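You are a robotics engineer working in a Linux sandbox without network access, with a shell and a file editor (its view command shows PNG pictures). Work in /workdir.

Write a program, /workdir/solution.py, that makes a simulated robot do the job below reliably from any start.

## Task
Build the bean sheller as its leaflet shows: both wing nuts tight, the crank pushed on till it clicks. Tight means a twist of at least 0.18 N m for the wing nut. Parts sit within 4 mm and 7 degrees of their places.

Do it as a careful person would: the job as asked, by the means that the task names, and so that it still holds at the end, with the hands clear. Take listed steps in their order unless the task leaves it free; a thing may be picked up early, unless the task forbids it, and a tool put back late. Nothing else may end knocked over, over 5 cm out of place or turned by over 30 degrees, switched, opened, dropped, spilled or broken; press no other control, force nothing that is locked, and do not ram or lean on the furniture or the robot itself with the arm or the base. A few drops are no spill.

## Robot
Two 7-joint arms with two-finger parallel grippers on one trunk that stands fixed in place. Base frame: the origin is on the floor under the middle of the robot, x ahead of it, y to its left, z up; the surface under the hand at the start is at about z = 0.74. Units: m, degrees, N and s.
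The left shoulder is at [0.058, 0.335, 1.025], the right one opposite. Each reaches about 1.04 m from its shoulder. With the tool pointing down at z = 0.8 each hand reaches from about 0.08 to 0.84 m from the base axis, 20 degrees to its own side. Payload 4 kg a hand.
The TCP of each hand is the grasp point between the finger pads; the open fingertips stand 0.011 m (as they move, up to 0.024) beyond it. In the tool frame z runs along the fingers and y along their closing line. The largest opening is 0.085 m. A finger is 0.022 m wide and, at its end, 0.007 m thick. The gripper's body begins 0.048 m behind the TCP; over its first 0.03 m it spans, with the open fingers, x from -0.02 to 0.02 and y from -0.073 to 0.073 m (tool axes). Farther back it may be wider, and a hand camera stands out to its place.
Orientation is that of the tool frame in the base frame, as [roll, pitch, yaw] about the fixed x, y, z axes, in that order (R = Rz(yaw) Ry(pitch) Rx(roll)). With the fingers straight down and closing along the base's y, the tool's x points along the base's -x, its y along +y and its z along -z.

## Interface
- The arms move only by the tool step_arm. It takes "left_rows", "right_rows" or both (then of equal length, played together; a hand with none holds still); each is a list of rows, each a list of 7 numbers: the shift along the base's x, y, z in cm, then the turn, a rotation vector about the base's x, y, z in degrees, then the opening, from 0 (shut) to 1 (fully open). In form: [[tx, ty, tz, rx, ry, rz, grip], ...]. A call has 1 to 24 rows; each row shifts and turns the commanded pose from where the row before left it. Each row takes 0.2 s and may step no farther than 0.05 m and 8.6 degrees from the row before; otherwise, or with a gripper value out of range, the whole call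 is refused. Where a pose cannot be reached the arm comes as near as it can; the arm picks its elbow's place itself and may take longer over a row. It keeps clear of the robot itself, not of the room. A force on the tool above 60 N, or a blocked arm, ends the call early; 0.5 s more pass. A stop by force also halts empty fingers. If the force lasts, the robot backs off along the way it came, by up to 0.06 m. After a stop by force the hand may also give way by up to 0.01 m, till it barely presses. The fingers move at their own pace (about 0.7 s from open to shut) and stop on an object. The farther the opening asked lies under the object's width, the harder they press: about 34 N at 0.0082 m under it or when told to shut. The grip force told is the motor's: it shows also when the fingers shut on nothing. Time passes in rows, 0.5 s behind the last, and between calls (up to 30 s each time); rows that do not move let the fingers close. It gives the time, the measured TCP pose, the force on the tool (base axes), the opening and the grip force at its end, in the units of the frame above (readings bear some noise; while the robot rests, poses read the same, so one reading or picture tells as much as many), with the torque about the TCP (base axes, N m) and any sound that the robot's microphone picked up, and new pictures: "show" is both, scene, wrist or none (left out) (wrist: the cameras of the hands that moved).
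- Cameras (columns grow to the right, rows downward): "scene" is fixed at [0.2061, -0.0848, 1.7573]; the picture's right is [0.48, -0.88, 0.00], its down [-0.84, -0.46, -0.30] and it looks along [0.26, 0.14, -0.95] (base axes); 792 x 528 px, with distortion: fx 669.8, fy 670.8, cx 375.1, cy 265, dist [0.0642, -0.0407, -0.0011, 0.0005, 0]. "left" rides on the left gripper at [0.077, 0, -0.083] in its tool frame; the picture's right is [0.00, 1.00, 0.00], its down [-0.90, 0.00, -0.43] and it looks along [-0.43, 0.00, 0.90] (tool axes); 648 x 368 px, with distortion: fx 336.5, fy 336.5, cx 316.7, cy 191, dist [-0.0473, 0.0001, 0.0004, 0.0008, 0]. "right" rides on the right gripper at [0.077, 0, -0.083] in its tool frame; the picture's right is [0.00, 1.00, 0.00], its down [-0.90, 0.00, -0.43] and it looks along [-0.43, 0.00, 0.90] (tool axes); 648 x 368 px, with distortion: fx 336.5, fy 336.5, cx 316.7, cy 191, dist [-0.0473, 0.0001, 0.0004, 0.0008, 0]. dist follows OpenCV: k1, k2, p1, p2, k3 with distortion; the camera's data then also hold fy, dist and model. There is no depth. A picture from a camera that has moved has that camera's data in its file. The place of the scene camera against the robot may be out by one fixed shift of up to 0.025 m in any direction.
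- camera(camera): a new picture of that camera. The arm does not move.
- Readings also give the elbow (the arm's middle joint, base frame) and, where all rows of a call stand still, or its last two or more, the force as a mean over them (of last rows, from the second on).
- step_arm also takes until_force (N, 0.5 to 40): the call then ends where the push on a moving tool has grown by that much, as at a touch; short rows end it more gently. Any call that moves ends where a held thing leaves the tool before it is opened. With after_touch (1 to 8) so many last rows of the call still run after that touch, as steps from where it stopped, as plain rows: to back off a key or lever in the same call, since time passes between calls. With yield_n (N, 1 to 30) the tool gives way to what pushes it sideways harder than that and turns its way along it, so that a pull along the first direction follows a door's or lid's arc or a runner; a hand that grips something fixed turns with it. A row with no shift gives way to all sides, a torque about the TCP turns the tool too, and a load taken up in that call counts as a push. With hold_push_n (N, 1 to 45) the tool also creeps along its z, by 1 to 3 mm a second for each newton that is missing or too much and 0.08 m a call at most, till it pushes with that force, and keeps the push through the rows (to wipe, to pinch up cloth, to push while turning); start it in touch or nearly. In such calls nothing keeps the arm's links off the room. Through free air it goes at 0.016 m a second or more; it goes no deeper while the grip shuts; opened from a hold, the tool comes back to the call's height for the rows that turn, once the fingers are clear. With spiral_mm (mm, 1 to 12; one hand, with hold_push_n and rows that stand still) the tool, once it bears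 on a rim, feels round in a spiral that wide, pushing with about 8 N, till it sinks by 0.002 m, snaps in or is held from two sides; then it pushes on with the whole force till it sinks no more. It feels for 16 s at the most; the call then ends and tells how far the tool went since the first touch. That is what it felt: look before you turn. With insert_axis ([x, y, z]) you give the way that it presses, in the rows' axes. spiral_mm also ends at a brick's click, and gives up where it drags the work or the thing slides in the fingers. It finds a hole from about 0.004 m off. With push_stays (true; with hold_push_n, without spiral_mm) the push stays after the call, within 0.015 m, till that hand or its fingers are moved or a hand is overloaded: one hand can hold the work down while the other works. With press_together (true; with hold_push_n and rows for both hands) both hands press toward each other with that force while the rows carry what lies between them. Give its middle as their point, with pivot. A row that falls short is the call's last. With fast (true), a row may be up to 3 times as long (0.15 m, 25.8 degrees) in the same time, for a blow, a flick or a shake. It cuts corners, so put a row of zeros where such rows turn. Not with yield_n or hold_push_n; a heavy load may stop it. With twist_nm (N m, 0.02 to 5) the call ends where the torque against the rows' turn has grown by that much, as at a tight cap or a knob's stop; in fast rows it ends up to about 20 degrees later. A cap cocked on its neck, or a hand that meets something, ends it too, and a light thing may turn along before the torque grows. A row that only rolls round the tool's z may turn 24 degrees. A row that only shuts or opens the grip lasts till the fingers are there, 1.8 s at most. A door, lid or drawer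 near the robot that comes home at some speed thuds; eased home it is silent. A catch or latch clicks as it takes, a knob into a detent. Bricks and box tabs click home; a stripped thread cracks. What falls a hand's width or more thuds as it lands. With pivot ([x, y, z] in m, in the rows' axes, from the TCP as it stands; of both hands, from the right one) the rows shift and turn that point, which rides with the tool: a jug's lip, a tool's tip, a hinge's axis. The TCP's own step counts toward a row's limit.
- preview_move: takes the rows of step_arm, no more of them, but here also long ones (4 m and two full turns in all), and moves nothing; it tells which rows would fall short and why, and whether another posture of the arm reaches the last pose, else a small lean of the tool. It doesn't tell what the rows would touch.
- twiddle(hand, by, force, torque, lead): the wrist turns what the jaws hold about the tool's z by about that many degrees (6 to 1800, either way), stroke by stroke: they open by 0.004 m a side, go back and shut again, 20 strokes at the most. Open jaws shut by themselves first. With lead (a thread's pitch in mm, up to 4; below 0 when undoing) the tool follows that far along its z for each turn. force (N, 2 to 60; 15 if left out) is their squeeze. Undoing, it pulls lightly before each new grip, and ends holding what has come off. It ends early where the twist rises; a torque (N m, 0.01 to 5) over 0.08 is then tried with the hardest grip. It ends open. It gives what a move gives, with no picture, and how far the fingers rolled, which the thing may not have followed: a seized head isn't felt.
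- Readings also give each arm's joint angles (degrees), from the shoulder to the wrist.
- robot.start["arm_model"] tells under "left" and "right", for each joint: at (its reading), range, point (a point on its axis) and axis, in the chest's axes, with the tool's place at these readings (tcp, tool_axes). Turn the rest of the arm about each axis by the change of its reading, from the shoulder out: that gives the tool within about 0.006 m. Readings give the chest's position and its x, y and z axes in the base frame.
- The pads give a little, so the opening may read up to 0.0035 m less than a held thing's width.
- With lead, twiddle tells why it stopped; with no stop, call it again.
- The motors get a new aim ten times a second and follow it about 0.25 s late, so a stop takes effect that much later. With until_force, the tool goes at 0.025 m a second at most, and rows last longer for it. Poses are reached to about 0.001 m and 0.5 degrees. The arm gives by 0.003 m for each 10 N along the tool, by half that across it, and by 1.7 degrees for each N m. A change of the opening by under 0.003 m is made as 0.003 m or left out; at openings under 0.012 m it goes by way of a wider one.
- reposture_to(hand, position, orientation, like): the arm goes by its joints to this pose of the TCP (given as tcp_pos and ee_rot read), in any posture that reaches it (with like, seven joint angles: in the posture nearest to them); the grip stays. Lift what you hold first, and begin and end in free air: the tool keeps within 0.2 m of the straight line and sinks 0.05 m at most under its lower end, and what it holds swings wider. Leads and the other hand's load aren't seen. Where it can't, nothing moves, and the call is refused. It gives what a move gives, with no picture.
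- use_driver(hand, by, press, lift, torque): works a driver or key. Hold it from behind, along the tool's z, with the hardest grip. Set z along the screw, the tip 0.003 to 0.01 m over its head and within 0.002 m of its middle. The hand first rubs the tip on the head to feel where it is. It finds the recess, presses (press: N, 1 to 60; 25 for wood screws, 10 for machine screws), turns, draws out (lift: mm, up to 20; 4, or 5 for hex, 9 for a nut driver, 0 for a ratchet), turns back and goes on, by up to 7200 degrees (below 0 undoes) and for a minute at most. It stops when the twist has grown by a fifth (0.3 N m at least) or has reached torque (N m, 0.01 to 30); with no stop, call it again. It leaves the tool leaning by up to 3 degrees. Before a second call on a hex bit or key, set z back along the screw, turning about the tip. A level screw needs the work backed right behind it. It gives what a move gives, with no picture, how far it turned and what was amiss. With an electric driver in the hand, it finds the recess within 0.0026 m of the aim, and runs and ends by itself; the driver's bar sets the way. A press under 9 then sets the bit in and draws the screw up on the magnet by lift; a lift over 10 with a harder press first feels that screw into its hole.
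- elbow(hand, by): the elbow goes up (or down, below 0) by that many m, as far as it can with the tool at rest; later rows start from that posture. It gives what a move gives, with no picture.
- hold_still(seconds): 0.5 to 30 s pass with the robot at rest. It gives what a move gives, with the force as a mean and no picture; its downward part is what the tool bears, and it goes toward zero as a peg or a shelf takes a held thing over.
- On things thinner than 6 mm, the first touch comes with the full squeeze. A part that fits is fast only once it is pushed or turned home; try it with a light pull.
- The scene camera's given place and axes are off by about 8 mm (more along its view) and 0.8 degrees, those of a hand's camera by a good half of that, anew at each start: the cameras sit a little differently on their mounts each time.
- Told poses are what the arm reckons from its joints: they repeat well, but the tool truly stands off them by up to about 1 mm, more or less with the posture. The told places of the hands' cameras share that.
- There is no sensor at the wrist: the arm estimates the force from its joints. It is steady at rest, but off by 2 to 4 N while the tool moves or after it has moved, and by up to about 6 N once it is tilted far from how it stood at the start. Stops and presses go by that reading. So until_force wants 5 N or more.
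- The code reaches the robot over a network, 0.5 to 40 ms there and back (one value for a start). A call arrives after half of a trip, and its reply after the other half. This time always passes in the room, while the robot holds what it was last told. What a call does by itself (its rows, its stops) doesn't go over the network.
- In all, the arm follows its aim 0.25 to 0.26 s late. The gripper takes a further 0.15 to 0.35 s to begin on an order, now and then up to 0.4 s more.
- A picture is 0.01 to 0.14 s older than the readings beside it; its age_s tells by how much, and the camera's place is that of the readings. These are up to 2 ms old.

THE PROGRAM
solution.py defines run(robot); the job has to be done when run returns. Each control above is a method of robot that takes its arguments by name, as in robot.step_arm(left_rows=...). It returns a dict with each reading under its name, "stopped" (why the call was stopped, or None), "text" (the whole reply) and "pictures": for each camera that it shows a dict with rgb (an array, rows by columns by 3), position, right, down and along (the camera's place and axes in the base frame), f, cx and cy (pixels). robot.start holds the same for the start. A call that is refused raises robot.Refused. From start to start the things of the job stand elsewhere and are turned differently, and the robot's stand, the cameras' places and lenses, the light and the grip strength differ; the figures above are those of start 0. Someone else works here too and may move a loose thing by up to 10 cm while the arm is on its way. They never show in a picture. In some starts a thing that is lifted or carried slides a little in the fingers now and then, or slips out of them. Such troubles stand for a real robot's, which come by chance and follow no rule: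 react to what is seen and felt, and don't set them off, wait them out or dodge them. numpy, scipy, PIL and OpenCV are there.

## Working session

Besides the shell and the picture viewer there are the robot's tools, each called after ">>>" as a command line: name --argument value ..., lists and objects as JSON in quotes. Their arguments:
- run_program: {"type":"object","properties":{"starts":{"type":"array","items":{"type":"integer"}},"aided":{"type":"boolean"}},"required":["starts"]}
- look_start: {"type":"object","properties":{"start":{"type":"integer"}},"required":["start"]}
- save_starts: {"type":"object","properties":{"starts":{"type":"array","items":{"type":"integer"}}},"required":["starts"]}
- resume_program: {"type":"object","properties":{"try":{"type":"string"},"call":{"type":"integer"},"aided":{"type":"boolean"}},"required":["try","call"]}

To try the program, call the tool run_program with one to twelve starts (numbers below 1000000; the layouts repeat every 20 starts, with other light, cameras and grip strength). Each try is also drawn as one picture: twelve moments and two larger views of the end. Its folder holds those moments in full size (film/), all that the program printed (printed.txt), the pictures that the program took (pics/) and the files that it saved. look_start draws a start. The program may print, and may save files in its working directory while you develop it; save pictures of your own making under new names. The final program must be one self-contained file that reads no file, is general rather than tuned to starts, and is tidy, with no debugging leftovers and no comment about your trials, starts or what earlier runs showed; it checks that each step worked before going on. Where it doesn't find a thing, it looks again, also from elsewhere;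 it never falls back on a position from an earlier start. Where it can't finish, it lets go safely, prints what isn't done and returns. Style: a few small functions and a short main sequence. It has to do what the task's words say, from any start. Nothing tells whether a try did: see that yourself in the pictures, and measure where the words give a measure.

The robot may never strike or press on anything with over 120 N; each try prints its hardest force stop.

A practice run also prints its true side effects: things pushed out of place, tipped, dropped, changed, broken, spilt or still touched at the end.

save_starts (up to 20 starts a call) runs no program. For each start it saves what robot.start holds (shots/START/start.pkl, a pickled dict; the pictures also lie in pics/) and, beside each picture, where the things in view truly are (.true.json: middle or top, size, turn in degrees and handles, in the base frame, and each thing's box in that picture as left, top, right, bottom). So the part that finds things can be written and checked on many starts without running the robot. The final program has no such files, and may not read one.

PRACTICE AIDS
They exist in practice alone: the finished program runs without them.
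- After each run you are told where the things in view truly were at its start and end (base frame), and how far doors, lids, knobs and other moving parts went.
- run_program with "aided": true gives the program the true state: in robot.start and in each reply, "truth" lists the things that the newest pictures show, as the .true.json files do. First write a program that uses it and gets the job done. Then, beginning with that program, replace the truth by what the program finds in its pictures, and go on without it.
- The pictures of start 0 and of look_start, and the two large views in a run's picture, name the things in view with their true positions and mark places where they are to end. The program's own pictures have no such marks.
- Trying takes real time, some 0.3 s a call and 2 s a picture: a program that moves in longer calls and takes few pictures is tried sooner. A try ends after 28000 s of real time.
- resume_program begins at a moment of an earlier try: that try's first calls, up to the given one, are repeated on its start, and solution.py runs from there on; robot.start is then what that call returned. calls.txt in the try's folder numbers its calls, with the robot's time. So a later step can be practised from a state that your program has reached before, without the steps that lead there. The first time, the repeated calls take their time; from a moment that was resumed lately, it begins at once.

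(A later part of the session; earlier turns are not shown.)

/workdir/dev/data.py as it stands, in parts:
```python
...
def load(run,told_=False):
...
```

```bash
cd /workdir/dev; cat src/70_plan* src/80_steps*
```

```text
# ---------------------------------------------------------------- planning how to move a part

BITES = {(0, 14): 0, (0, 9): 0.7, (0, 5.5): 2, (0, 3): 4, (4.5, 4): 3.5, (-4.5, 4): 3.5, (5.5, 9): 3, (-5.5, 9): 3}
SPARES = {16: 0, 9: 1.5, 5: 3.5}
HOVER = 70
LIFT = np.outer((0, 15, 40), Z)
Move = namedtuple("Move", "cost arm part start end seat")


class Seat:
    """A part's place in the sheller.

    way: where the part has to pass, measured from its place; it begins to engage at the last of these.
    mate: the earlier seat whose part guides it in.   turns: the ways round that it may go in.
    nudges: the sideways shifts that it is eased through on its way home, so that it catches on nothing.
    """

    def __init__(self, kind, point, way, mate=None, turns=None, nudges=()):
        self.kind, self.T, self.mate, self.part = kind, pose(point), mate, None
        self.way, self.turns, self.nudges = np.array(way, float).reshape(-1, 3), turns or kind.alike, nudges
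        self.out = unit(self.way[-1])


@cache
def grasps(kind):
    """The cost, the width and the tool's pose in the part's frame, for each way to hold the part."""
    found = []
    for (point, axis, width, cost), sign, angle, (aside, bite) in itertools.product(kind.grips, BOTH, range(0, 360, 15), BITES):
        y, z = sign * axis, turn(axis, angle) @ np.roll(axis, 1)
        found.append((cost + BITES[aside, bite], width, pose(point, np.c_[np.cross(y, z), y, z]) @ pose((aside, 0, bite - tip_reach(width)))))
    return found


def lean_cost(T, weight):
    lean, roll = np.degrees(np.arccos(np.clip(-T[2, 2], -1, 1))), np.degrees(np.arcsin(abs(T[2, 1])))
    return weight * ((lean / 15) ** 1.5 + roll / 10) if lean < 66 else np.inf


class Site:
    """A pose at which the hand might take up or put down a part, with a first cost; way holds the shifts that it passes."""

    def __init__(self, cost, kind, part, grasp, width, solids, way):
        self.cost, self.kind, self.part, self.tool, self.width, self.solids, self.way = cost, kind, part, part @ grasp, width, solids, way

    @cached_property
    def room(self):
        """The cost of the hand's nearness to other things as it comes, shuts or opens and leaves; and the opening for that."""
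        shut, options = 4, [(np.inf, self.width)]
        for by in self.way:
            shut = clearance(hand_at(shifted(self.tool, by), self.width), self.solids, shut) if shut > 0.9 else 0
        for spare, cost in SPARES.items() if shut > 0.9 else ():
            gap, opening = shut, min(self.width + spare, WIDEST)
            for by in (0, 12, 30, HOVER):
                gap = clearance(hand_at(backed(self.tool, by), opening), [(self.kind.shape, self.part), *self.solids], gap)
            options.append((cost + 4 - gap if gap > 0.9 else np.inf, opening))
            if gap == shut:
                break
        return min(options)

    @property
    def opening(self):
        return self.room[1]

    def reach(self, arm):
        return arm.reach([backed(self.tool, HOVER), self.tool, shifted(self.tool, self.way[-1])])


def best_site(arm, sites, bound):
    """The whole cost of the best of the sites for this arm, and that site; None unless it costs less than the bound."""
    best = None
    for site in sites:
        if site.cost < bound and (cost := site.cost + site.room[0]) < bound and (cost := cost + site.reach(arm)[0]) < bound:
            best, bound = (cost, site), cost - 0.3
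    return best


def sites(kind, options, grasp, width, solids, way, weight):
    """The sites for those of the options (cost, part's pose) at which the hand does not lean too far, the cheapest first."""
    costed = [(cost + lean_cost(P @ grasp, weight), P) for cost, P in options]
    return sorted((Site(cost, kind, P, grasp, width, solids, way) for cost, P in costed if np.isfinite(cost)), key=lambda site: site.cost)


def best_move(bench, parts, goals, seat=None, bound=40):
    """The best way to bring one of the parts to one of the goals (cost, pose), or None."""
    kind, best, candidates, solids = parts[0].kind, None, [], {part: bench.solids(part) for part in parts}
    way, weight = (LIFT, 0.5) if seat is None else (np.r_[LIFT[:2], seat.way[::-1]], 30 if kind is NUT else 1)
    for cost, width, grasp in grasps(kind):
        starts = {part: sites(kind, [(0, part.T @ A) for A in kind.alike], grasp, width, solids[part], LIFT, 0.5) for part in parts}
        if any(starts.values()) and (ends := sites(kind, goals, grasp, width, solids[parts[0]], way, weight)):
            candidates += [(cost, part, starts[part], ends) for part in parts if starts[part]]
    for (cost, part, starts, ends), arm in itertools.product(sorted(candidates, key=lambda c: c[0] + c[2][0].cost + c[3][0].cost), bench.arms):
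        fewer, more = (starts, ends) if seat is None else (ends, starts)
        first = best_site(arm, fewer, bound - cost - more[0].cost)
        if second := first and best_site(arm, more, bound - cost - first[0]):
            start, end = (first[1], second[1]) if seat is None else (second[1], first[1])
            best = Move(cost + first[0] + second[0], arm, part, start, end, seat)
            bound = best.cost - 0.3
    return best


def seat_goals(seat):
    """The poses at which a part may be let go into the seat, with their costs."""
    return [(0.15 * height, shifted(seat.T @ A, Z * height)) for height in range(seat.kind.fall, -1, -3) for A in seat.turns]


def spot_goals(bench, part, ups):
    """Poses on free spots of the mat, with one of these directions of the part up."""
    spots, others = grid(np.arange(-160, 81, 30), np.arange(-330, 331, 30), [MAT + 4]), [(BASE, pose()), (STANDS, pose()), *bench.things(part)]
    gaps = np.min([shape.distance(apply(inv(T), spots * (1, 1, 0) + Z * z)) for shape, T in others for z in (MAT + 4, 15, 50)], axis=0)
    room = gaps - np.linalg.norm((part.kind.shape.high - part.kind.shape.low)[:2]) / 2
    costs, goals = np.where(room > 12, np.maximum(0, 55 - room) / 12 + np.abs(spots[:, 1]) / 150, np.inf), []
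    while len(goals) < 32 * len(ups) and np.isfinite(cost := costs.min()):
        spot = spots[costs.argmin()]
        goals += [(cost, resting(part.kind, turn(Z, yaw) @ upright(up), spot, MAT)) for up in ups for yaw in range(0, 360, 45)]
        costs[np.linalg.norm(spots - spot, axis=1) < 80] = np.inf
    return goals


def next_move(bench, seat):
    """The move that takes a part to the seat, or else one that sets it down so that it is easier to take."""
    parts = bench.loose(seat.kind)
    if move := best_move(bench, parts, seat_goals(seat), seat, 22):
        return move
    for ups in ([Z], [up for up in seat.kind.rests if abs(up[2]) < 0.1]):
        moves = [move for part in parts if ups and (move := best_move(bench, [part], spot_goals(bench, part, ups)))]
        if moves:
            return min(moves, key=lambda move: move.cost)
    raise Snag(f"there is no way to take the {seat.kind.name}")


def seats():
    """The seats in the leaflet's order."""
    frames = [Seat(FRAME, (0, y, 0), Z * STUD_TOP) for y in (62, -62)]
    brass, white, black = ([Seat(kind, frame.T[:3, 3] + Z * z, Z * (118 - z), frame, nudges=np.outer((2.2, 1), unit(frame.T[:3, 3])))
                            for frame in frames] for kind, z in ((BRASS, 40), (WHITE, 56), (BLACK, 87)))
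    lower, upper = (Seat(kind, Z * z, [Z * (125 - z), Z * 7], nudges=np.outer((2.5, -2.5, 0), Y))
                    for kind, z in ((BLACK_ROLLER, 56), (WHITE_ROLLER, 87)))
    across = [pose(R=turn(Z, 90 * s)) @ flip for s in BOTH for flip in BUFFER.flips]
    return [*frames, *brass, lower, *white, upper, *black,
            *(Seat(BUFFER, below.T[:3, 3] + Z * 13, [Z * 20, Z * 11], below, across) for below in black),
            Seat(PAN, (64.4, 0, 0), Z * 6, nudges=np.outer((2.5, -2.5, 0), Y)), Seat(CHUTE, (-51.9, 0, 0), Z * 17.5),
            Seat(PLATE, Z * 118, Z * 21.5), *(Seat(NUT, (*at, 126), Z * 13.5) for at in STUDS),
            Seat(GUARD, (0, 103.9, 0), [(0, 40, 19), Z * 19, Z * 11.5]),
            Seat(CRANK, (0, -86, 87), -Y * 14, upper, half_turns((Y, (0, 0, 0))))]


# ---------------------------------------------------------------- handling parts

IN_HAND = spread((1, 0.5, 0.8), (1, 3, 1))
ON_BASE = spread((1, 1, 0.7), 0.2)
SEATED = spread((0.7, 0.7, 0.1), (0.2, 0.2, 1))
SLIDES = grid(np.arange(-10, 10.5), [0], np.arange(-6, 14.5))
PLAY = grid(np.arange(-1.5, 2), np.arange(-1.5, 2), [0])


def look_at_load(bench, arm):
    """A view in which the hold on the load has been measured afresh."""
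    view, shape, pinch = arm.look(), arm.load.kind.held, Z * 12
    tool, view.tool = view.tool, pose()
    swings = sorted(np.arange(-8, 9) * np.clip(90 / shape.radius, 1.5, 3), key=abs)
    trials = [pose(pinch, turn(Y, swing)) @ pose(-pinch) @ arm.hold for swing in swings]
    others = [(other, inv(tool) @ T) for other, T in bench.fixtures() if clearance(hand_at(tool, arm.width), [(other, T)], 25) < 25]
    hold, seen = locate(shape, trials, SLIDES, [view], others, IN_HAND, apply(inv(arm.hold), pinch))
    note("in hand", show(pose(Z * -12) @ hold @ inv(arm.hold) @ pose(Z * 12)), seen, arm.width, wrong(arm.load, tool @ hold, tool))  # dev
    arm.hold, view.tool = hold, tool
    if seen < 0.12:
        raise Snag(f"the {arm.load.kind.name} does not sit in the fingers as it should")
    return view


def take(bench, move):
    """Picks the part up and lifts it."""
    arm, part, site = move.arm, move.part, move.start
    grasp = inv(site.part) @ site.tool
    arm.grip(site.opening)
    arm.travel(backed(site.tool, HOVER), site.reach(arm)[1])
    T, edges = bench.check(part, site.part, [arm.look()], FLAT)
    note("before grasp", show(T) - show(site.part), edges, wrong(part, T))  # dev
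    if edges < SEEN or apart(T @ grasp, site.tool)[0] > 5:
        raise Snag(f"the {part.kind.name} is not where it was")
    part.T = T
    arm.move(backed(T @ grasp, 35))
    arm.move(T @ grasp, 3, until_force=7)
    arm.settle(T @ grasp)
    arm.grip(site.width - 9)
    note("gripped", arm.width, arm.read("grip_force"), arm.force, show(inv(T @ grasp) @ arm.tool))  # dev
    if abs(arm.width - site.width + 0.5) > min(3.5, site.width / 2):
        raise Snag(f"the {part.kind.name} is not between the fingers")
    arm.load, arm.hold = part, shifted(inv(grasp), (inv(arm.tool) @ T @ grasp)[:3, 3] * (1, 0, 1))
    arm.move(shifted(arm.tool, Z * 25), 5)
    look_at_load(bench, arm)


def seat_as_seen(bench, arm, seat):
    """The correction that takes the seat's drawn place to where this arm finds it now."""
    view = look_at_load(bench, arm)
    load = [(arm.load.kind.shape, view.tool @ arm.hold)]
    fix, share = fit(BASE, pose(), [view], bench.things() + load, prior=ON_BASE, pivot=seat.T[:3, 3])
    note("base seen", show(inv(seat.T) @ fix @ seat.T), share)  # dev
    if seat.mate:
        mate = seat.mate.part
        T, share = fit(mate.kind.shape, fix @ mate.T, [view], [(BASE, fix), *bench.things(mate), *load], (4, 3, 3, 2, 2, 2), SEATED)
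        note("mate seen", show(inv(mate.T) @ inv(fix) @ T), share)  # dev
        fix = T @ inv(mate.T)
    return fix


def bring(bench, move):
    """Carries the load to the mouth of its seat and gives its goal there."""
    arm, seat = move.arm, move.seat
    way = seat.way - Z * (move.end.part[2, 3] - seat.T[2, 3])
    hover = shifted(move.end.part, way[0] + seat.out * 20) @ inv(arm.hold)
    arm.travel(hover, arm.reach([hover, move.end.part @ inv(arm.hold)])[1])
    goal = seat_as_seen(bench, arm, seat) @ move.end.part
    for by in [*way[:-1], way[-1] + seat.out * 8]:
        arm.move(shifted(goal, by) @ inv(arm.hold), 4, until_force=8)
    arm.move(shifted(goal, way[-1] + seat.out * 3) @ inv(arm.hold))
    arm.settle(shifted(goal, way[-1] + seat.out * 3) @ inv(arm.hold))
    return goal


def shortfall(arm, seat, goal):
    return (arm.carried[:3, 3] - goal[:3, 3]) @ seat.out


def sink(arm, seat, goal):
    """Eases the load toward its goal, and lightly onto its seat, till it is there or bears on something; tells how far it is short."""
    beyond = 1.5 if (goal[:3, 3] - seat.T[:3, 3]) @ seat.out < 2 else 0
    stopped = arm.carry(shifted(goal, -seat.out * beyond), 2, until_force=6)
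    note("sink", stopped and stopped[:60], show(inv(goal) @ arm.carried), arm.force)  # dev
    return shortfall(arm, seat, goal)


def feel_round(arm, seat, goal):
    """Lets the load find its way in from where it bears on a rim; gives the goal in line with that."""
    arm.look()  # dev
    arm.play([np.zeros(6)] * 2, hold_push_n=8, spiral_mm=4, insert_axis=(arm.chain.frame[:3, :3].T @ -seat.out).tolist())
    note("spiral", show(inv(goal) @ arm.carried), arm.force)  # dev
    return pose(arm.carried[:3, 3] - seat.out * shortfall(arm, seat, goal), goal[:3, :3])


def insert(arm, seat, goal):
    """Lowers the load to its goal; tells whether it got there."""
    for _ in range(4):
        if (short := sink(arm, seat, goal)) < 7 and len(seat.nudges):
            for nudge in seat.nudges:
                stopped = arm.carry(shifted(goal, nudge + seat.out * (max(0, shortfall(arm, seat, goal)) - 1.5)), 1, until_force=10)
                note("nudge", bool(stopped), show(inv(goal) @ arm.carried), arm.force)  # dev
            short = sink(arm, seat, shifted(goal, seat.nudges[-1]))
        if short < 2:
            return True
        goal = feel_round(arm, seat, goal)
    return False


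def let_go(arm, opening):
    arm.relax()
    part, part.T = arm.load, arm.carried
    arm.load = None
    arm.grip(opening)
    arm.move(backed(arm.tool, 25), 5)
    arm.move(backed(arm.tool, HOVER - 25))
    return part


def set_down(bench, arm, site):
    hover = shifted(site.part, Z * 35) @ inv(arm.hold)
    arm.travel(hover, arm.reach([hover, site.tool])[1])
    stopped = arm.carry(shifted(site.part, -Z * 3), 2, until_force=5)
    note("set down", stopped and stopped[:60], show(inv(site.part) @ arm.carried), arm.force)  # dev
    part = let_go(arm, site.opening)
    part.T, edges = bench.check(part, site.part, [arm.look()], FLAT)
    note("lies", show(part.T) - show(site.part), edges, wrong(part, part.T))  # dev
    if edges < SEEN:
        raise Snag(f"the {part.kind.name} did not stay where it was put")


def inspect(bench, arm, part, seat, T):
    """Whether two views show the part in its seat, at T; else the part is taken to be where they do show it."""
    shape, others, centre = part.kind.shape, bench.fixtures(part), apply(T, part.kind.shape.centre)
    views = [arm.look(), arm.look_at(centre, 130 + 1.5 * shape.radius, -60 * np.sign(round(centre[1] / 30) or arm.side), -20)]
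    for view in views:
        view.tool = inv(fit(BASE, pose(), [view], [*others[1:], (shape, T)], prior=ON_BASE, pivot=centre)[0]) @ view.tool
    trials = [shifted(T, seat.out * z) for z in range(0, part.kind.fall + 12, 2)]
    trials += [pose(centre + Z * 2.6, turn(X, s * 3)) @ pose(-centre) @ T for s in BOTH if shape.radius > 50]
    found, seen = locate(shape, trials, PLAY, views, others, spread((0.8, 0.8, 2), 2), shape.centre, 0.003)
    moved = apply(found - T, shape.corners) + 0
    note("seated", show(pose(-centre) @ found @ inv(T) @ pose(centre)), seen, np.max(moved @ seat.out), wrong(part, T))  # dev
    part.T = T
    return True


def put_in(bench, move):
    arm, seat = move.arm, move.seat
    if not insert(arm, seat, bring(bench, move)):
        raise Snag(f"the {seat.kind.name} does not go in")
    part = let_go(arm, move.end.opening)
    part.T = shifted(move.end.part, Z * (seat.T[2, 3] - move.end.part[2, 3]))
    if inspect(bench, arm, part, seat, part.T):
        part.seat, seat.part = seat, part


def put_aside(bench, arm):
    """Sets the load down on a free spot, however it is held."""
    kind = arm.load.kind
    options = sites(kind, spot_goals(bench, arm.load, kind.rests), inv(arm.hold), arm.width, bench.solids(), LIFT, 0.5)
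    if not (best := best_site(arm, options, np.inf)):
        raise Snag(f"there is no room to put the {kind.name} down")
    set_down(bench, arm, best[1])


def recover(bench, move):
    """Frees the hand after a snag and finds out afresh where the loose parts are."""
    arm, point = move.arm, move.arm.tool[:3, 3]
    arm.look()  # dev
    with suppress(Snag):
        arm.relax()
    if arm.load and arm.pinching:
        with suppress(Snag):
            return put_aside(bench, arm)
    if arm.load:
        bench.parts.remove(arm.load)
        arm.load = None
    arm.grip(max(arm.opening, min(move.start.opening, arm.width + 16)))
    arm.step(backed(arm.tool, 25), 5)
    bench.look_around(arm.tool[:3, 3])


def fit_in(bench, seat):
    for _ in range(8):
        move = next_move(bench, seat)
        note("move", seat.kind.name, move.arm.name, round(move.cost, 1), show(move.start.tool), show(move.end.tool), bool(move.seat))  # dev
        try:
            take(bench, move)
            put_in(bench, move) if move.seat else set_down(bench, move.arm, move.end)
        except Snag as snag:
            note("SNAG", snag)  # dev
            recover(bench, move)
        if seat.part:
            return
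    raise Snag(f"the {seat.kind.name} could not be fitted")
```

```bash
cd /workdir/dev; cat harness.py e6.py build.py ed.py dry.py shots.py v1.py v2.py; ls; ls ../runs | tail -30
```

```text
# ================= dev harness
import pickle, time, json, os, sys, glob, traceback
np.set_printoptions(precision=2,suppress=True,linewidth=200)
SPY=None
def show(T): return np.r_[T[:3,3],np.degrees(rotvec(T[:3,:3]))].round(2)
def note(*a):
    with open('log.txt','a') as f:
        print(f'[{SPY.n} {SPY.t:.0f}s]',*[round(float(x),2) if isinstance(x,(float,np.floating)) else x for x in a],file=f)
def wrong(part,T,tool=None):
    L=SPY.truth
    if isinstance(L,dict): L=L.get('things') or [t for l in L.values() for t in l]
    L=[t for t in L or [] if part.kind.name in t['name']]
    if not L: return ''
    o=inv(SPY.bench.arms[0].chain.frame)[:3,3];o=np.array([round((o[0]-3)/50)*50+3,round((o[1]-40)/50)*50+40,766])
    c=apply(T,part.kind.shape.centre);t=min(L,key=lambda t:np.linalg.norm(np.array(t['centre'])*1000-o-c));e=np.array(t['centre'])*1000-o-c
    return f"TRUE {(e if tool is None else e@tool[:3,:3]).round(1)} tilt {t.get('tilt')} vs {np.degrees(np.arccos(min(1,abs(T[2,2])))):.0f}"
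class Spy:
    def __init__(s,robot):
        global SPY
        s._r=robot;s.n=0;s.start=robot.start;s.Refused=robot.Refused;s.t=robot.start['time_s'];s.bench=None;s.truth=None;SPY=s
    def __getattr__(s,k):
        f=getattr(s._r,k)
        def g(**kw):
            s.n+=1
            r=f(**kw);s.t=r.get('time_s',s.t)
            if k=='camera': s.truth=r.get('truth')
            h=kw.get('hand') or kw.get('camera') or ('left' if 'left_rows' in kw else 'right')
            ls=[l for l in r['text'].split('\n') if not l.startswith(('left_','right_','time_s','chest','truth'))]
            with open('texts.txt','a') as o: print(s.n,k,h,{a:b for a,b in kw.items() if 'rows' not in a and a not in('hand','camera','like','position','orientation','insert_axis')},'|',' / '.join(ls)[:500],*[r.get(f'{h}_{x}') for x in('tcp_pos','ft_force','wrist_torque','gripper_width','grip_force')],file=o)
            if k=='camera' and s.bench:
                a=next(a for a in s.bench.arms if a.name==kw['camera'])
                with open('shots.pkl','ab') as o: pickle.dump(dict(n=s.n,arm=a.name,tool=a.tool,mount=a.mount.copy(),width=a.width,load=a.load and a.load.kind.name,hold=a.hold,parts=[(p.kind.name,p.T) for p in s.bench.parts if p is not a.load]),o)
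            return r
        return g
def save(b,S,tag):
    st=dict(t=SPY.t,n=SPY.n,tag=tag,pos=[b.reading['left_tcp_pos'],b.reading['right_tcp_pos']],leaf=b.leaflet,
        arms=[(a.chain.frame,a.mount,a.opening,a.load and b.parts.index(a.load),a.hold) for a in b.arms],
        parts=[(p.kind.name,p.T,p.seat and S.index(p.seat)+1) for p in b.parts],model={k:SPY.start[k] for k in ('arm_model','chest position')})
    pickle.dump(st,open(f'state_{SPY.n:04d}.pkl','wb'));note('== saved',tag)
def restore(robot,S):
    for f in sorted(glob.glob('/workdir/runs/*/state_*.pkl'))[::-1]:
        st=pickle.load(open(f,'rb'))
        if abs(st['t']-robot.start['time_s'])<1 and np.allclose(st['pos'],[robot.start['left_tcp_pos'],robot.start['right_tcp_pos']],atol=1e-3): break
    else: raise Exception('no state')
    robot.start=dict(robot.start,**st['model']);robot.n=st['n'];b=Bench(robot);K={k.name:k for k in KIT};b.leaflet=st['leaf']
    for name,T,i in st['parts']:
        p=Part(K[name],T);b.parts.append(p)
        if i: p.seat=S[i-1];S[i-1].part=p
    for a,(fr,m,o,l,h) in zip(b.arms,st['arms']):
        a.chain.frame,a.mount,a.opening,a.hold=fr,m,o,h;a.load=None if l is None else b.parts[l]
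    note('restored',f);return b
def begin(robot):
    robot=Spy(robot);S=seats()
    if robot.t>0: b=robot.bench=restore(robot,S)
    else:
        b=robot.bench=Bench(robot);b.survey();b.arms[0].grip(b.arms[0].opening);save(b,S,'survey')
    return b,S
def run(robot):
    b,S=begin(robot)
    try:
        for i,seat in enumerate(S[:15]):
            if seat.part: continue
            fit_in(b,seat);b.arms[0].grip(b.arms[0].opening);save(b,S,f'{i} {seat.kind.name}')
    except Snag as e: print('snag',e);note('SNAG',e)
    print('cpu',time.process_time())
import sys,glob,re
t=''.join(open(f).read() for f in sorted(glob.glob('/workdir/dev/src/*.py')))
if sys.argv[1]=='final': t=''.join(l for l in t.splitlines(True) if not l.rstrip().endswith('# dev'))
else: t+=open('/workdir/dev/harness.py').read()+open(f'/workdir/dev/{sys.argv[1]}').read()
compile(t,'s','exec');open('/workdir/solution.py','w').write(t);print(len(t.splitlines()),'lines')
import glob
def sub(f,a,b,n=1):
    f=glob.glob(f'/workdir/dev/src/{f}*')[0] if f[0].isdigit() else f
    t=open(f).read();assert a in t,(f,a);open(f,'w').write(t.replace(a,b,n))
def cut(f,a,b,new):
    'replace from a up to (not including) b'
    f=glob.glob(f'/workdir/dev/src/{f}*')[0] if f[0].isdigit() else f
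    t=open(f).read();i=t.index(a);j=t.index(b,i+1) if b else len(t);open(f,'w').write(t[:i]+new+t[j:])
from tools import *
import sys
src('10','20','30','35','40','50','60','70',g=globals())
def note(*a): pass
def show(T): return np.r_[T[:3,3],np.degrees(rotvec(T[:3,:3]))].round(1)
class Fake:
    class Refused(Exception): pass
    def __init__(s,n):
        s.start=pickle.load(open(f'/workdir/shots/{n}/start.pkl','rb'));s.r=dict(s.start);s.c={};s.q={};s.t=0
        for a in ('left','right'):
            s.c[a]=Chain(s.start['arm_model'][a],s.start['chest position']);s.c[a].frame=pose();s.q[a]=np.array(s.start[a+'_joint angles']);s.up(a)
    def up(s,a):
        T=s.c[a].forward(s.q[a])[0];s.r=dict(s.r)
        s.r.update({a+'_tcp_pos':T[:3,3]/1000,a+'_ee_rot':Rotation.from_matrix(T[:3,:3]).as_euler('xyz',degrees=True),a+'_joint angles':s.q[a],'stopped':None});return s.r
    def step_arm(s,**k):
        a='left' if 'left_rows' in k else 'right';rows=np.array(k[a+'_rows']);T=s.c[a].forward(s.q[a])[0]
        for r in rows:
            T=twisted(T,np.r_[r[:3]*10,np.radians(r[3:6])]);s.q[a]=s.c[a].follow(s.q[a],T,1)
            if s.c[a].slack(s.q[a])<0: print('   LIMIT',a,s.q[a])
        s.t+=0.2*len(rows)+.5
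        s.r[a+'_gripper_width']=max(rows[-1,6]*0.085,getattr(s,'w',0)/1000);return s.up(a)
    def reposture_to(s,hand,position,like,orientation):
        q=s.c[hand].follow(np.array(like),pose(np.array(position)*1000,Rotation.from_euler('xyz',orientation,degrees=True).as_matrix()))
        s.t+=np.abs(q-s.q[hand]).max()/20+.5;s.q[hand]=q;return s.up(hand)
ONLY=[x for x in os.environ.get("ONLY","").split(",") if x]
RUNS=sorted(glob.glob('/workdir/runs/00[789]_*'))
def one(i):
    run=RUNS[i];n=int(run.split('start')[1])%20;out=[];t00=time.time()
    R=Fake(n);b=Bench(R);b.reading=R.r
    cal=pickle.load(open('cal.pkl','rb'))
    for a in b.arms: a.chain.frame=inv(cal[run,a.name][0])
    b.leaflet=pickle.load(open('leaf.pkl','rb'))[run];K={k.name:k for k in KIT}
    b.parts=[Part(K[f[0]],levelled(K[f[0]],f[1])) for f in pickle.load(open(f'found_{run[-7:]}.pkl','rb'))]
    for a in b.arms: a.park()
    tl=lambda T:int(round(np.degrees(np.arccos(np.clip(-T[2,2],-1,1)))))
    for seat in seats():
        if ONLY and seat.kind.name not in ONLY:
            p=b.loose(seat.kind)[0];p.T,p.seat=seat.T,seat;continue
        for k in range(4):
            t0=time.time()
            try: m=next_move(b,seat)
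            except Snag as e:
                out.append(f'  FAIL {e}');p=b.loose(seat.kind)[0];p.T,p.seat=seat.T,seat;break
            a=m.arm;err=''
            try:
                a.grip(m.start.opening);a.travel(backed(m.start.tool,HOVER),m.start.reach(a)[1]);a.move(m.start.tool)
                R.w=m.start.width;a.grip(0);a.load,a.hold=m.part,inv(m.start.tool)@m.start.part;a.move(shifted(a.tool,Z*25))
                G=seat.T@inv(seat.T)@m.end.tool
                top=shifted(m.end.tool,(seat.way[0]+seat.out*20-Z*(m.end.part[2,3]-seat.T[2,3])) if m.seat else Z*30)
                a.travel(top,a.reach([top,m.end.tool])[1]);a.move(m.end.tool)
            except Snag as e: err='SNAG '+str(e)
            a.load=None;R.w=0;m.part.T,m.part.seat=m.end.part,m.seat
            if m.seat: m.part.T=shifted(m.end.part,Z*(seat.T[2,3]-m.end.part[2,3]))
            a.grip(m.end.opening)
            if not err: a.move(backed(a.tool,HOVER))
            H=inv(m.start.part)@m.start.tool
            out.append(f"  {seat.kind.name:14s}{a.name[0]} cost {m.cost:4.1f} ({m.start.room[0]:.1f} {m.end.room[0]:.1f}) w {m.start.width} open {m.start.opening} {m.end.opening} lean {tl(m.start.tool)} {tl(m.end.tool)} tip {backed(H,-tip_reach(m.start.width))[:3,3].round()} "+(f"fall {m.end.part[2,3]-seat.T[2,3]:.0f}" if m.seat else f"spot {m.end.part[:2,3].round()}")+f" {time.time()-t0:.1f}s {err}")
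            if m.seat: break
            if k==3: out.append('  FAIL loop');m.part.T,m.part.seat=seat.T,seat
    return '\n'.join([f'{run[-7:]} sim {R.t:.0f} cpu {time.time()-t00:.0f}']+out)
if __name__=='__main__':
    from multiprocessing import Pool
    cv2.setNumThreads(1)
    with Pool(2) as p:
        for t in p.imap(one,[int(a) for a in sys.argv[1:]]): print(t,flush=True)
from tools import *
src('10','20','30','35',g=globals())
KN={k.name:k for k in KIT}
def show(T): return np.r_[T[:3,3],np.degrees(rotvec(T[:3,:3]))].round(2)
def shots(run):
    run=run if run[0]=='/' else '/workdir/runs/'+run
    S=[];f=open(run+'/shots.pkl','rb')
    while True:
        try: S.append(pickle.load(f))
        except EOFError: break
    fs=[p for p in sorted(glob.glob(run+'/pics/*t.png'),key=lambda p:int(os.path.basename(p).split('_')[0]))][-len(S):]
    for s,p in zip(S,fs): s['file']=p
    return {s['n']:s for s in S}
def view(s): return View(loadpic(s['file']),s['tool'],s['mount'],s['width'])
def draw(s,k=1.4,model=True,crop=None):
    v=view(s);im=cv2.resize(v.rgb,None,fx=k,fy=k,interpolation=cv2.INTER_CUBIC)
    items=[(BASE,pose())]+[(KN[n].shape,T) for n,T in s['parts']]+([(KN[s['load']].shape,s['tool']@s['hold'])] if s['load'] else [])
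    if model:
        for it in items:
            for p in (v.project(v.edge_points(*it,[o for o in items if o is not it])[0])+.5)*k-.5: cv2.circle(im,(int(p[0]*8),int(p[1]*8)),6,(255,0,255),-1,cv2.LINE_AA,3)
    if crop: im=im[int(crop[1]*k):int(crop[3]*k),int(crop[0]*k):int(crop[2]*k)].copy()
    cv2.putText(im,str(s['n']),(5,20),0,.7,(255,255,0),2)
    return im
if __name__=='__main__':
    import sys
    a=sys.argv[1:];model='m' in a;a=[x for x in a if x!='m'];ims=[]
    for x in a:
        if '_' in x: S=shots(x)
        else: ims.append(draw(S[max(n for n in S if n<=int(x))],1.2 if len(a)<7 else .8,model))
    sheet(ims,cols=2 if len(a)<7 else 3)
from shots import *
import sys
ims=[]
for a in sys.argv[1:]:
    run,n,*p=a.split(':');S=shots(run);s=S[max(k for k in S if k<=int(n))];v=view(s)
    P=np.array([float(x) for x in p[0].split(',')]);c=v.project(P[:3]);r=P[3]*336/np.linalg.norm(v.camera[:3,3]-P[:3])
    k=400/(2*r);M=np.array([[k,0,200-k*c[0]],[0,k,200-k*c[1]]])
    im=cv2.warpAffine(v.rgb,M,(400,400),flags=cv2.INTER_CUBIC);im=(255*(im/255.)**0.8).astype(np.uint8)
    if len(p)>1:
        items=[(BASE,pose())]+[(KN[n].shape,T) for n,T in s['parts']]+([(KN[s['load']].shape,s['tool']@s['hold'])] if s['load'] else [])
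        for it in items:
            for q in v.project(v.edge_points(*it,[o for o in items if o is not it])[0])@M[:,:2].T+M[:,2]: cv2.circle(im,(int(q[0]*8),int(q[1]*8)),6,(255,0,255),-1,cv2.LINE_AA,3)
    cv2.putText(im,f'{run[-2:]} {s["n"]}',(5,20),0,.6,(255,255,0),2);ims.append(im)
sheet(ims,cols=4)
from shots import *
import sys
# in-hand crops: run:n[:m]
ims=[]
for a in sys.argv[1:]:
    run,n,*p=a.split(':');S=shots(run);s=S[max(k for k in S if k<=int(n))];v=view(s)
    sh=KN[s['load']].shape;T=s['tool']@s['hold'];P=apply(s['tool'],(0,0,18));c=v.project(P);r=float(p[0] if p and p[0] else 25)*336/np.linalg.norm(v.camera[:3,3]-P)
    k=400/(2*r);M=np.array([[k,0,200-k*c[0]],[0,k,200-k*c[1]]])
    im=cv2.warpAffine(v.rgb,M,(400,400),flags=cv2.INTER_CUBIC);im=(255*(im/255.)**0.8).astype(np.uint8)
    if len(p)<2:
        for q in v.project(v.edge_points(sh,T)[0])@M[:,:2].T+M[:,2]: cv2.circle(im,(int(q[0]*8),int(q[1]*8)),7,(0,255,255),-1,cv2.LINE_AA,3)
    cv2.putText(im,f'{run[-2:]} {s["n"]}',(5,20),0,.6,(255,255,0),2);ims.append(im)
sheet(ims,cols=4)
build.py
c1.py
c2.py
c3.py
c4.py
c5.py
c6.py
c7.py
cal.pkl
cal0.pkl
cal1.pkl
cal2.pkl
cam.py
d1.py
d2.py
d3.py
d4.py
d5.py
d6.py
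data.py
dims.py
dry.py
dry.txt
e1.py
e2.py
e3.py
e4.py
e5.py
e6.py
ed.py
f1.py
f2.py
f3.py
f4.py
f5.py
f6.py
fd.py
found__start6.pkl
found_start20.pkl
found_start21.pkl
found_start22.pkl
found_start23.pkl
found_start24.pkl
found_start25.pkl
found_start27.pkl
found_start28.pkl
found_start29.pkl
found_start30.pkl
found_start31.pkl
found_start32.pkl
found_start33.pkl
found_start34.pkl
found_start35.pkl
found_start36.pkl
found_start37.pkl
found_start38.pkl
found_start39.pkl
g1.py
g2.py
harness.py
k1.py
leaf.pkl
lib0.py
mont.py
r1.py
regen.txt
rep.py
s1.py
shots.py
src
t1.py
tools.py
v1.py
v2.py
zoom.py
008_start28
008_start29
008_start30
009_start31
009_start32
009_start33
009_start34
009_start35
009_start36
009_start37
009_start38
009_start39
010_start20
010_start36
010_start37
010_start38
011_start0
011_start21
011_start22
011_start23
011_start24
011_start25
011_start36
011_start37
012_start0
012_start21
012_start22
012_start23
012_start36
012_start6
```

```bash
cd /workdir; cat dev/tools.py; ls runs/012_start36 runs/012_start36/pics | head -60; tail -30 runs/012_start36/log.txt; tail -5 runs/012_start36/calls.txt; ls pics start0/pics
```

```text
import json,glob,os,pickle,time
from PIL import Image
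import numpy as np,cv2
np.set_printoptions(precision=2,suppress=True,linewidth=170)
def loadpic(png):
    c=json.load(open(png[:-4]+'.json')); c['rgb']=np.array(Image.open(png).convert('RGB')); return c
def overlay(view,items,size=400,pad=12,others=(),crop=None,draw=True):
    P=[view.project(view.edge_points(s,T,others)[0]) for s,T in items]
    A=np.concatenate(P)
    if len(A)==0: return np.zeros((size,size,3),np.uint8)
    c=(A.min(0)+A.max(0))/2;r=(A.max(0)-A.min(0)).max()/2+pad
    if crop is not None: c,r=np.array(crop[:2],float),crop[2]
    k=size/(2*r)
    M=np.array([[-k,0,size/2+k*c[0]],[0,-k,size/2+k*c[1]]])
    im=cv2.warpAffine(view.rgb,M,(size,size),flags=cv2.INTER_CUBIC)
    im=(255*(im/255.)**0.8).astype(np.uint8)
    if draw:
      for p in A@M[:,:2].T+M[:,2]: cv2.circle(im,(int(round(p[0]*8)),int(round(p[1]*8))),7,(255,0,255),-1,cv2.LINE_AA,3)
    return im
def sheet(ims,out='/workdir/pics/a.png',cols=4):
    h=max(i.shape[0] for i in ims);w=max(i.shape[1] for i in ims)
    W=np.zeros((h*((len(ims)+cols-1)//cols),w*min(cols,len(ims)),3),np.uint8)
    for i,im in enumerate(ims): W[i//cols*h:i//cols*h+im.shape[0],i%cols*w:i%cols*w+im.shape[1]]=im
    Image.fromarray(W).save(out)
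def src(*names,g=None):
    for n in names:
        for f in sorted(glob.glob(f'/workdir/dev/src/{n}*.py')): exec(compile(open(f).read(),f,'exec'),g)
runs/012_start36:
calls.txt
film
film.png
log.txt
pics
printed.txt
shots.pkl
solution.py
state_0039.pkl
state_0072.pkl
state_0104.pkl
state_0139.pkl
state_0194.pkl
state_0231.pkl
state_0266.pkl
state_0303.pkl
state_0340.pkl
state_0377.pkl
state_0411.pkl
state_0442.pkl
state_0473.pkl
state_0508.pkl
state_0544.pkl
state_0578.pkl
texts.txt

runs/012_start36/pics:
000_left.json
000_left.png
000_right.json
000_right.png
000_scene.json
000_scene.png
006_left.json
006_left.png
009_left.json
009_left.png
012_left.json
012_left.png
015_left.json
015_left.png
018_left.json
018_left.png
020_left.json
020_left.png
023_left.json
023_left.png
026_left.json
026_left.png
029_left.json
029_left.png
033_right.json
033_right.png
036_right.json
036_right.png
039_right.json
039_right.png
041_right.json
041_right.png
[490 1006s] base seen [ 0.83 -0.19  0.33  0.03 -0.02  0.03] 0.51
[497 1014s] sink None [ 0.81 -0.46 -1.64 -0.33  0.02  0.03] [-0.1  1.4  1.6]
[498 1016s] nudge False [-0.1  -0.11 -1.34 -0.13  0.03 -0.27] [ 2.01 -3.5   0.  ]
[499 1017s] nudge False [ 0.02 -0.19 -1.23  0.07 -0.17 -0.07] [ 2.1 -0.8 -0.1]
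[500 1018s] nudge False [ 0.01 -0.18 -1.24  0.17  0.03  0.03] [ 0.5 -1.   2. ]
[501 1019s] sink None [ 0.01 -0.18 -1.24  0.17  0.03  0.03] [ 0.6 -1.4  1.8]
[507 1025s] seated [ 0.31  0.54 -0.86  0.25 -0.58 -0.  ] 0.4 -0.4 TRUE [0.6 1.  0. ] tilt 0 vs 0
[508 1026s] == saved 12 pod pan
[508 1026s] move feed chute left 0.6 [  74.17  341.62   52.77 -113.57 -138.72    0.09] [-51.9    0.    67.97 180.     0.     0.  ] True
[513 1033s] before grasp [ 0.21 -0.5  -0.69 -0.41  0.22 -0.2 ] 0.4 TRUE [-0.1  1.3  1.4] tilt 0 vs 0
[520 1042s] gripped 56.2 34.5 [-0.4  0.3 -0.8] [-0.15  0.15  0.11  0.17 -0.33 -0.2 ]
[522 1044s] in hand [-0.34  0.02  0.17 -0.21  0.37  0.12] 0.49 56.2 TRUE [ 0.9  0.3 -2.1] tilt 0 vs 0
[526 1052s] in hand [ 0.28  0.07 -0.06  0.07  0.12  0.05] 0.44 56.2 TRUE [-0.1 -0.9 -2. ] tilt 0 vs 0
[526 1052s] base seen [ 0.16 -0.42 -0.15 -0.05 -0.13 -0.03] 0.35
[533 1060s] sink stopped in row 5 (left hand): the force on the tool changed  [-0.32 -0.09 15.51 -0.19 -0.08 -0.25] [-0.   0.6 -0. ]
[535 1078s] spiral [ 0.82 -0.3  -2.19  0.21 -0.48  0.34] [0.1 1.5 6.3]
[536 1079s] sink stopped in row 2 (left hand): the force on the tool changed  [-0.38 -0.06 -2.09 -0.09 -0.08  0.05] [0.8 0.8 0.2]
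[543 1091s] seated [-1.07 -0.52 -0.7   0.79 -0.14  0.01] 0.44 -0.24 TRUE [-0.4 -1.  -0.5] tilt 0 vs 0
[544 1092s] == saved 13 feed chute
[544 1092s] move top plate left 2.2 [-170.13  294.55   11.87 -127.56 -126.91    0.5 ] [   0.      0.    134.97  127.28 -127.28    0.  ] True
[548 1098s] before grasp [ 0.18 -0.32 -0.53 -0.15 -0.39  0.25] 0.58 TRUE [0.  0.8 0.6] tilt 0 vs 0
[555 1108s] gripped 56.2 35.6 [-1.7  0.5  0.6] [ 0.23  0.03 -0.65  0.21 -0.37  0.26]
[557 1109s] in hand [-0.26 -0.    0.37 -0.12  0.26 -0.23] 0.56 56.2 TRUE [ 1.3 -0.7 -1.2] tilt 0 vs 0
[561 1120s] in hand [-0.11  0.01  0.16 -0.13  0.32 -0.02] 0.52 56.2 TRUE [ 0.  -0.  -1.5] tilt 0 vs 0
[561 1120s] base seen [ 0.54 -0.76  0.1  -0.07 -0.05 -0.01] 0.58
[568 1129s] sink stopped in row 13 (left hand): the force on the tool changed [ 0.05 -0.1   6.99 -0.21 -0.21  0.24] [0.1 1.2 0.1]
[570 1132s] spiral [-0.55  0.23 -1.29  0.79 -0.21  0.14] [1.2 1.5 0.2]
[571 1133s] sink None [-0.    0.04 -0.7   0.29 -0.21  0.14] [0.3 1.2 0. ]
[577 1148s] seated [-0.36 -1.29 -0.55  0.3  -0.05 -0.02] 0.47 -0.14 TRUE [ 0. -1.  0.] tilt 0 vs 0
[578 1149s] == saved 14 top plate
574 1136.9 s step_arm
575 1136.9 s camera
576 1147.7 s reposture_to
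577 1147.7 s camera
578 1148.8 s step_arm
pics:
a.png
b.png
c.png
leaf.png
leaf2.png
m0.png
m1.png

start0/pics:
000_left.json
000_left.png
000_right.json
000_right.png
000_scene.json
000_scene.png
```

View /workdir/start0/pics/000_scene.png

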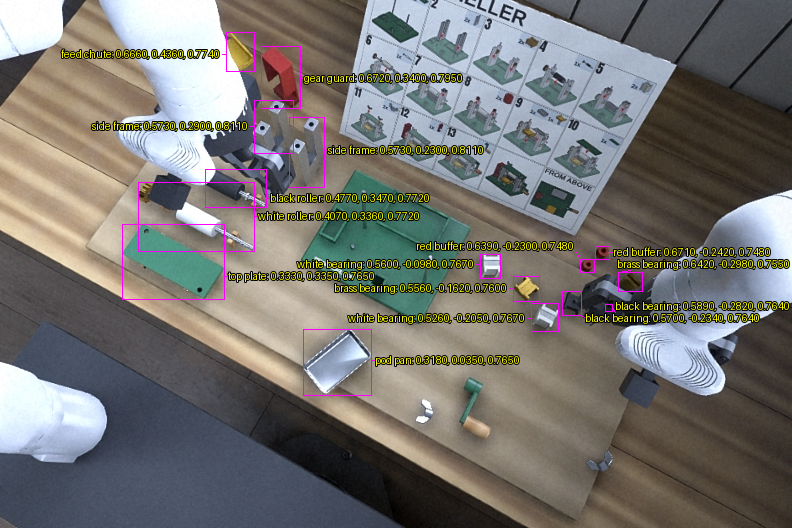

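View /workdir/pics/leaf2.png

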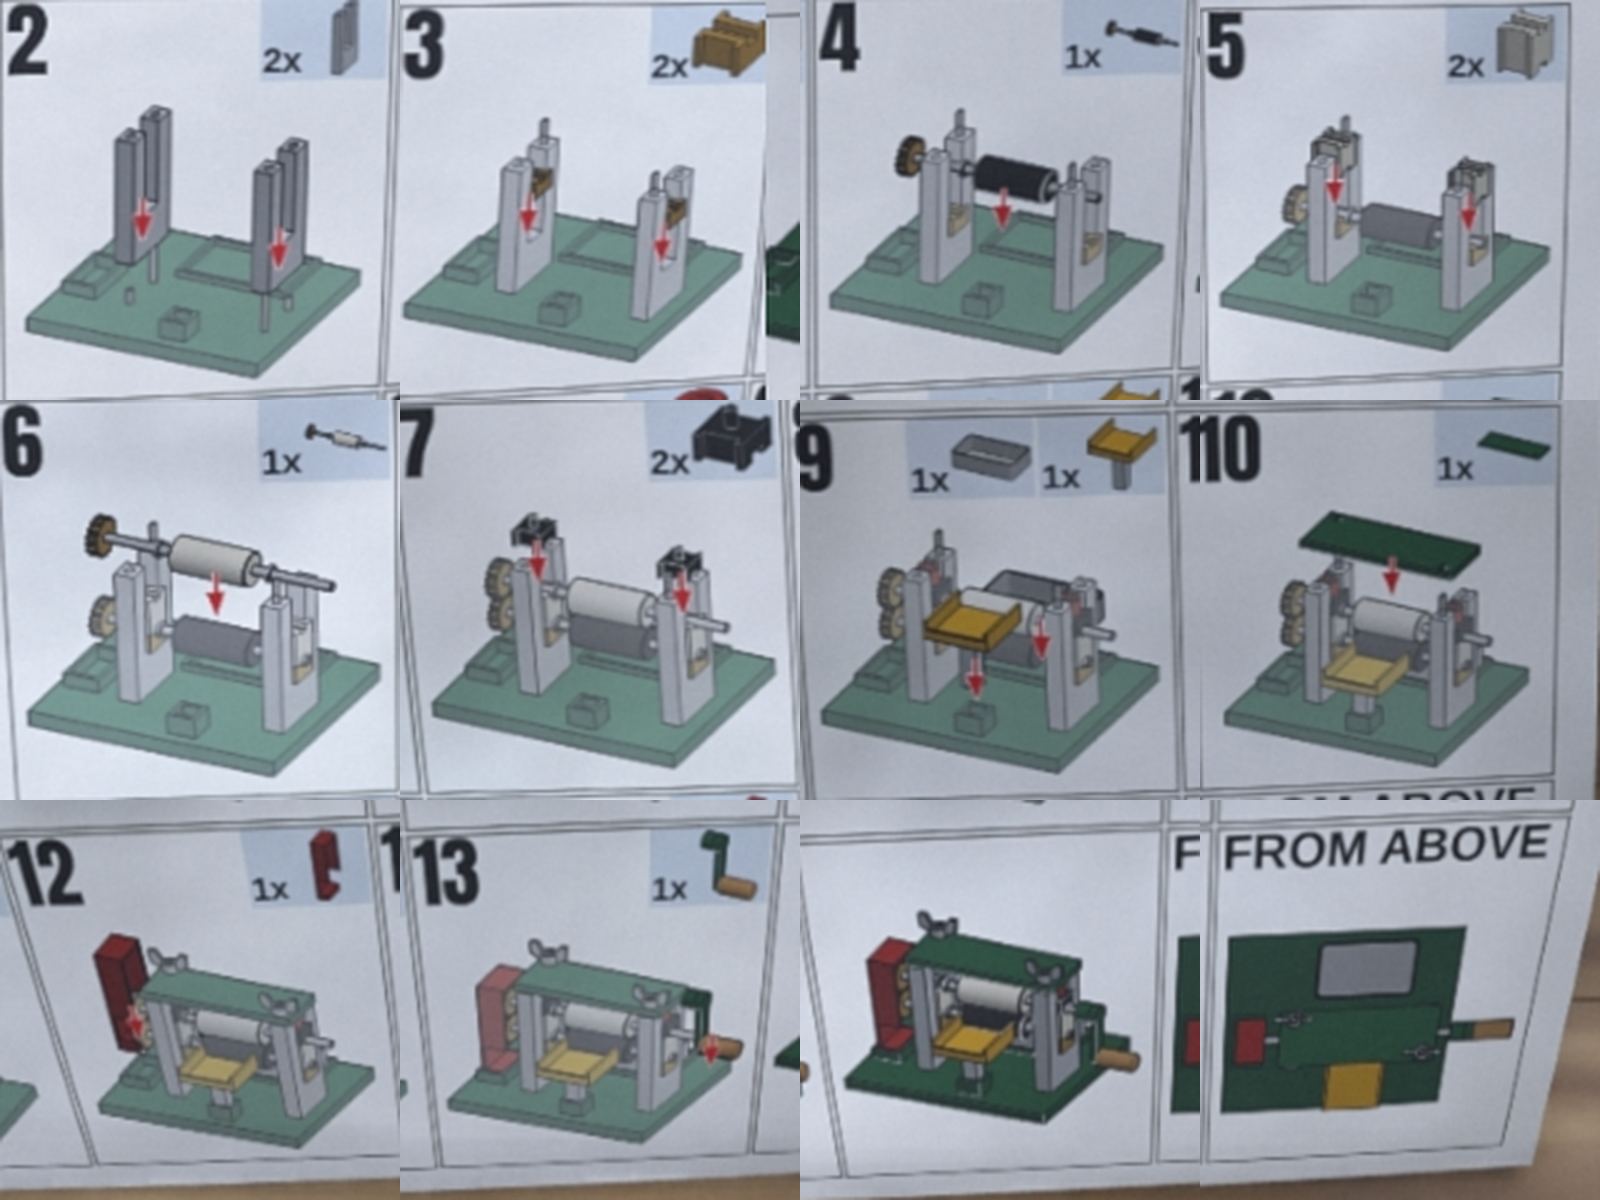

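```bash
cd /workdir; cat runs/012_start36/printed.txt | tail -60; python3 -c "
import json
t=json.load(open('shots/16/pics/000_scene.true.json'))
for x in (t if isinstance(t,list) else t.get('things',t)): print(x)
" | cut -c1-400
```

```text
cpu 159.064693096
{'name': 'side frame', 'centre': [0.623, 0.28, 0.811], 'size': [0.016, 0.06, 0.118], 'yaw': -90.0, 'tilt': 0, 'foot_top_z': [0.752, 0.87], 'box': [265, 258, 313, 334]}
{'name': 'brass bearing', 'centre': [0.613, -0.038, 0.76], 'size': [0.024, 0.028, 0.016], 'yaw': -45.0, 'tilt': 0, 'foot_top_z': [0.752, 0.768], 'box': [378, 215, 395, 231]}
{'name': 'white bearing', 'centre': [0.7, -0.144, 0.755], 'size': [0.024, 0.028, 0.031], 'yaw': -42.0, 'tilt': 0, 'foot_top_z': [0.74, 0.771]}
{'name': 'black bearing', 'centre': [0.702, -0.271, 0.752], 'size': [0.024, 0.028, 0.024], 'yaw': -107.0, 'tilt': 0, 'foot_top_z': [0.74, 0.764], 'box': [387, 167, 392, 174]}
{'name': 'red buffer', 'centre': [0.621, -0.251, 0.76], 'size': [0.017, 0.016, 0.016], 'yaw': -58.0, 'tilt': 0, 'foot_top_z': [0.752, 0.768], 'box': [420, 171, 427, 181]}
{'name': 'side frame', 'centre': [0.623, 0.34, 0.811], 'size': [0.016, 0.06, 0.118], 'yaw': -90.0, 'tilt': 0, 'foot_top_z': [0.752, 0.87], 'box': [239, 281, 293, 361]}
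{'name': 'brass bearing', 'centre': [0.695, -0.205, 0.748], 'size': [0.024, 0.028, 0.016], 'yaw': 0.0, 'tilt': 0, 'foot_top_z': [0.74, 0.756], 'box': [378, 176, 392, 190]}
{'name': 'white bearing', 'centre': [0.634, -0.106, 0.767], 'size': [0.024, 0.028, 0.031], 'yaw': -91.0, 'tilt': 0, 'foot_top_z': [0.752, 0.783], 'box': [383, 191, 400, 212]}
{'name': 'black bearing', 'centre': [0.587, -0.205, 0.764], 'size': [0.024, 0.028, 0.024], 'yaw': -26.0, 'tilt': 0, 'foot_top_z': [0.752, 0.776], 'box': [421, 181, 439, 195]}
{'name': 'red buffer', 'centre': [0.576, -0.275, 0.76], 'size': [0.017, 0.016, 0.016], 'yaw': -90.0, 'tilt': 0, 'foot_top_z': [0.752, 0.768], 'box': [442, 170, 450, 180]}
{'name': 'black roller', 'centre': [0.527, 0.397, 0.772], 'size': [0.03, 0.03, 0.18], 'yaw': 0.0, 'tilt': 90, 'foot_top_z': [0.755, 0.789], 'box': [255, 345, 341, 454]}
{'name': 'white roller', 'centre': [0.457, 0.386, 0.772], 'size': [0.03, 0.03, 0.202], 'yaw': 0.0, 'tilt': 90, 'foot_top_z': [0.755, 0.789], 'box': [305, 350, 392, 477]}
{'name': 'feed chute', 'centre': [0.626, 0.437, 0.786], 'size': [0.056, 0.059, 0.069], 'yaw': 11.0, 'tilt': 0, 'foot_top_z': [0.752, 0.821], 'box': [187, 343, 251, 401]}
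{'name': 'gear guard', 'centre': [0.706, 0.387, 0.795], 'size': [0.026, 0.044, 0.111], 'yaw': 13.0, 'tilt': 0, 'foot_top_z': [0.74, 0.851], 'box': [175, 293, 222, 356]}
{'name': 'top plate', 'centre': [0.383, 0.385, 0.765], 'size': [0.148, 0.056, 0.008], 'yaw': -90.0, 'tilt': 0, 'foot_top_z': [0.761, 0.769], 'box': [364, 377, 453, 488]}
{'name': 'pod pan', 'centre': [0.379, 0.185, 0.765], 'size': [0.09, 0.054, 0.026], 'yaw': 10.0, 'tilt': 0, 'foot_top_z': [0.752, 0.778], 'box': [432, 305, 498, 349]}
```

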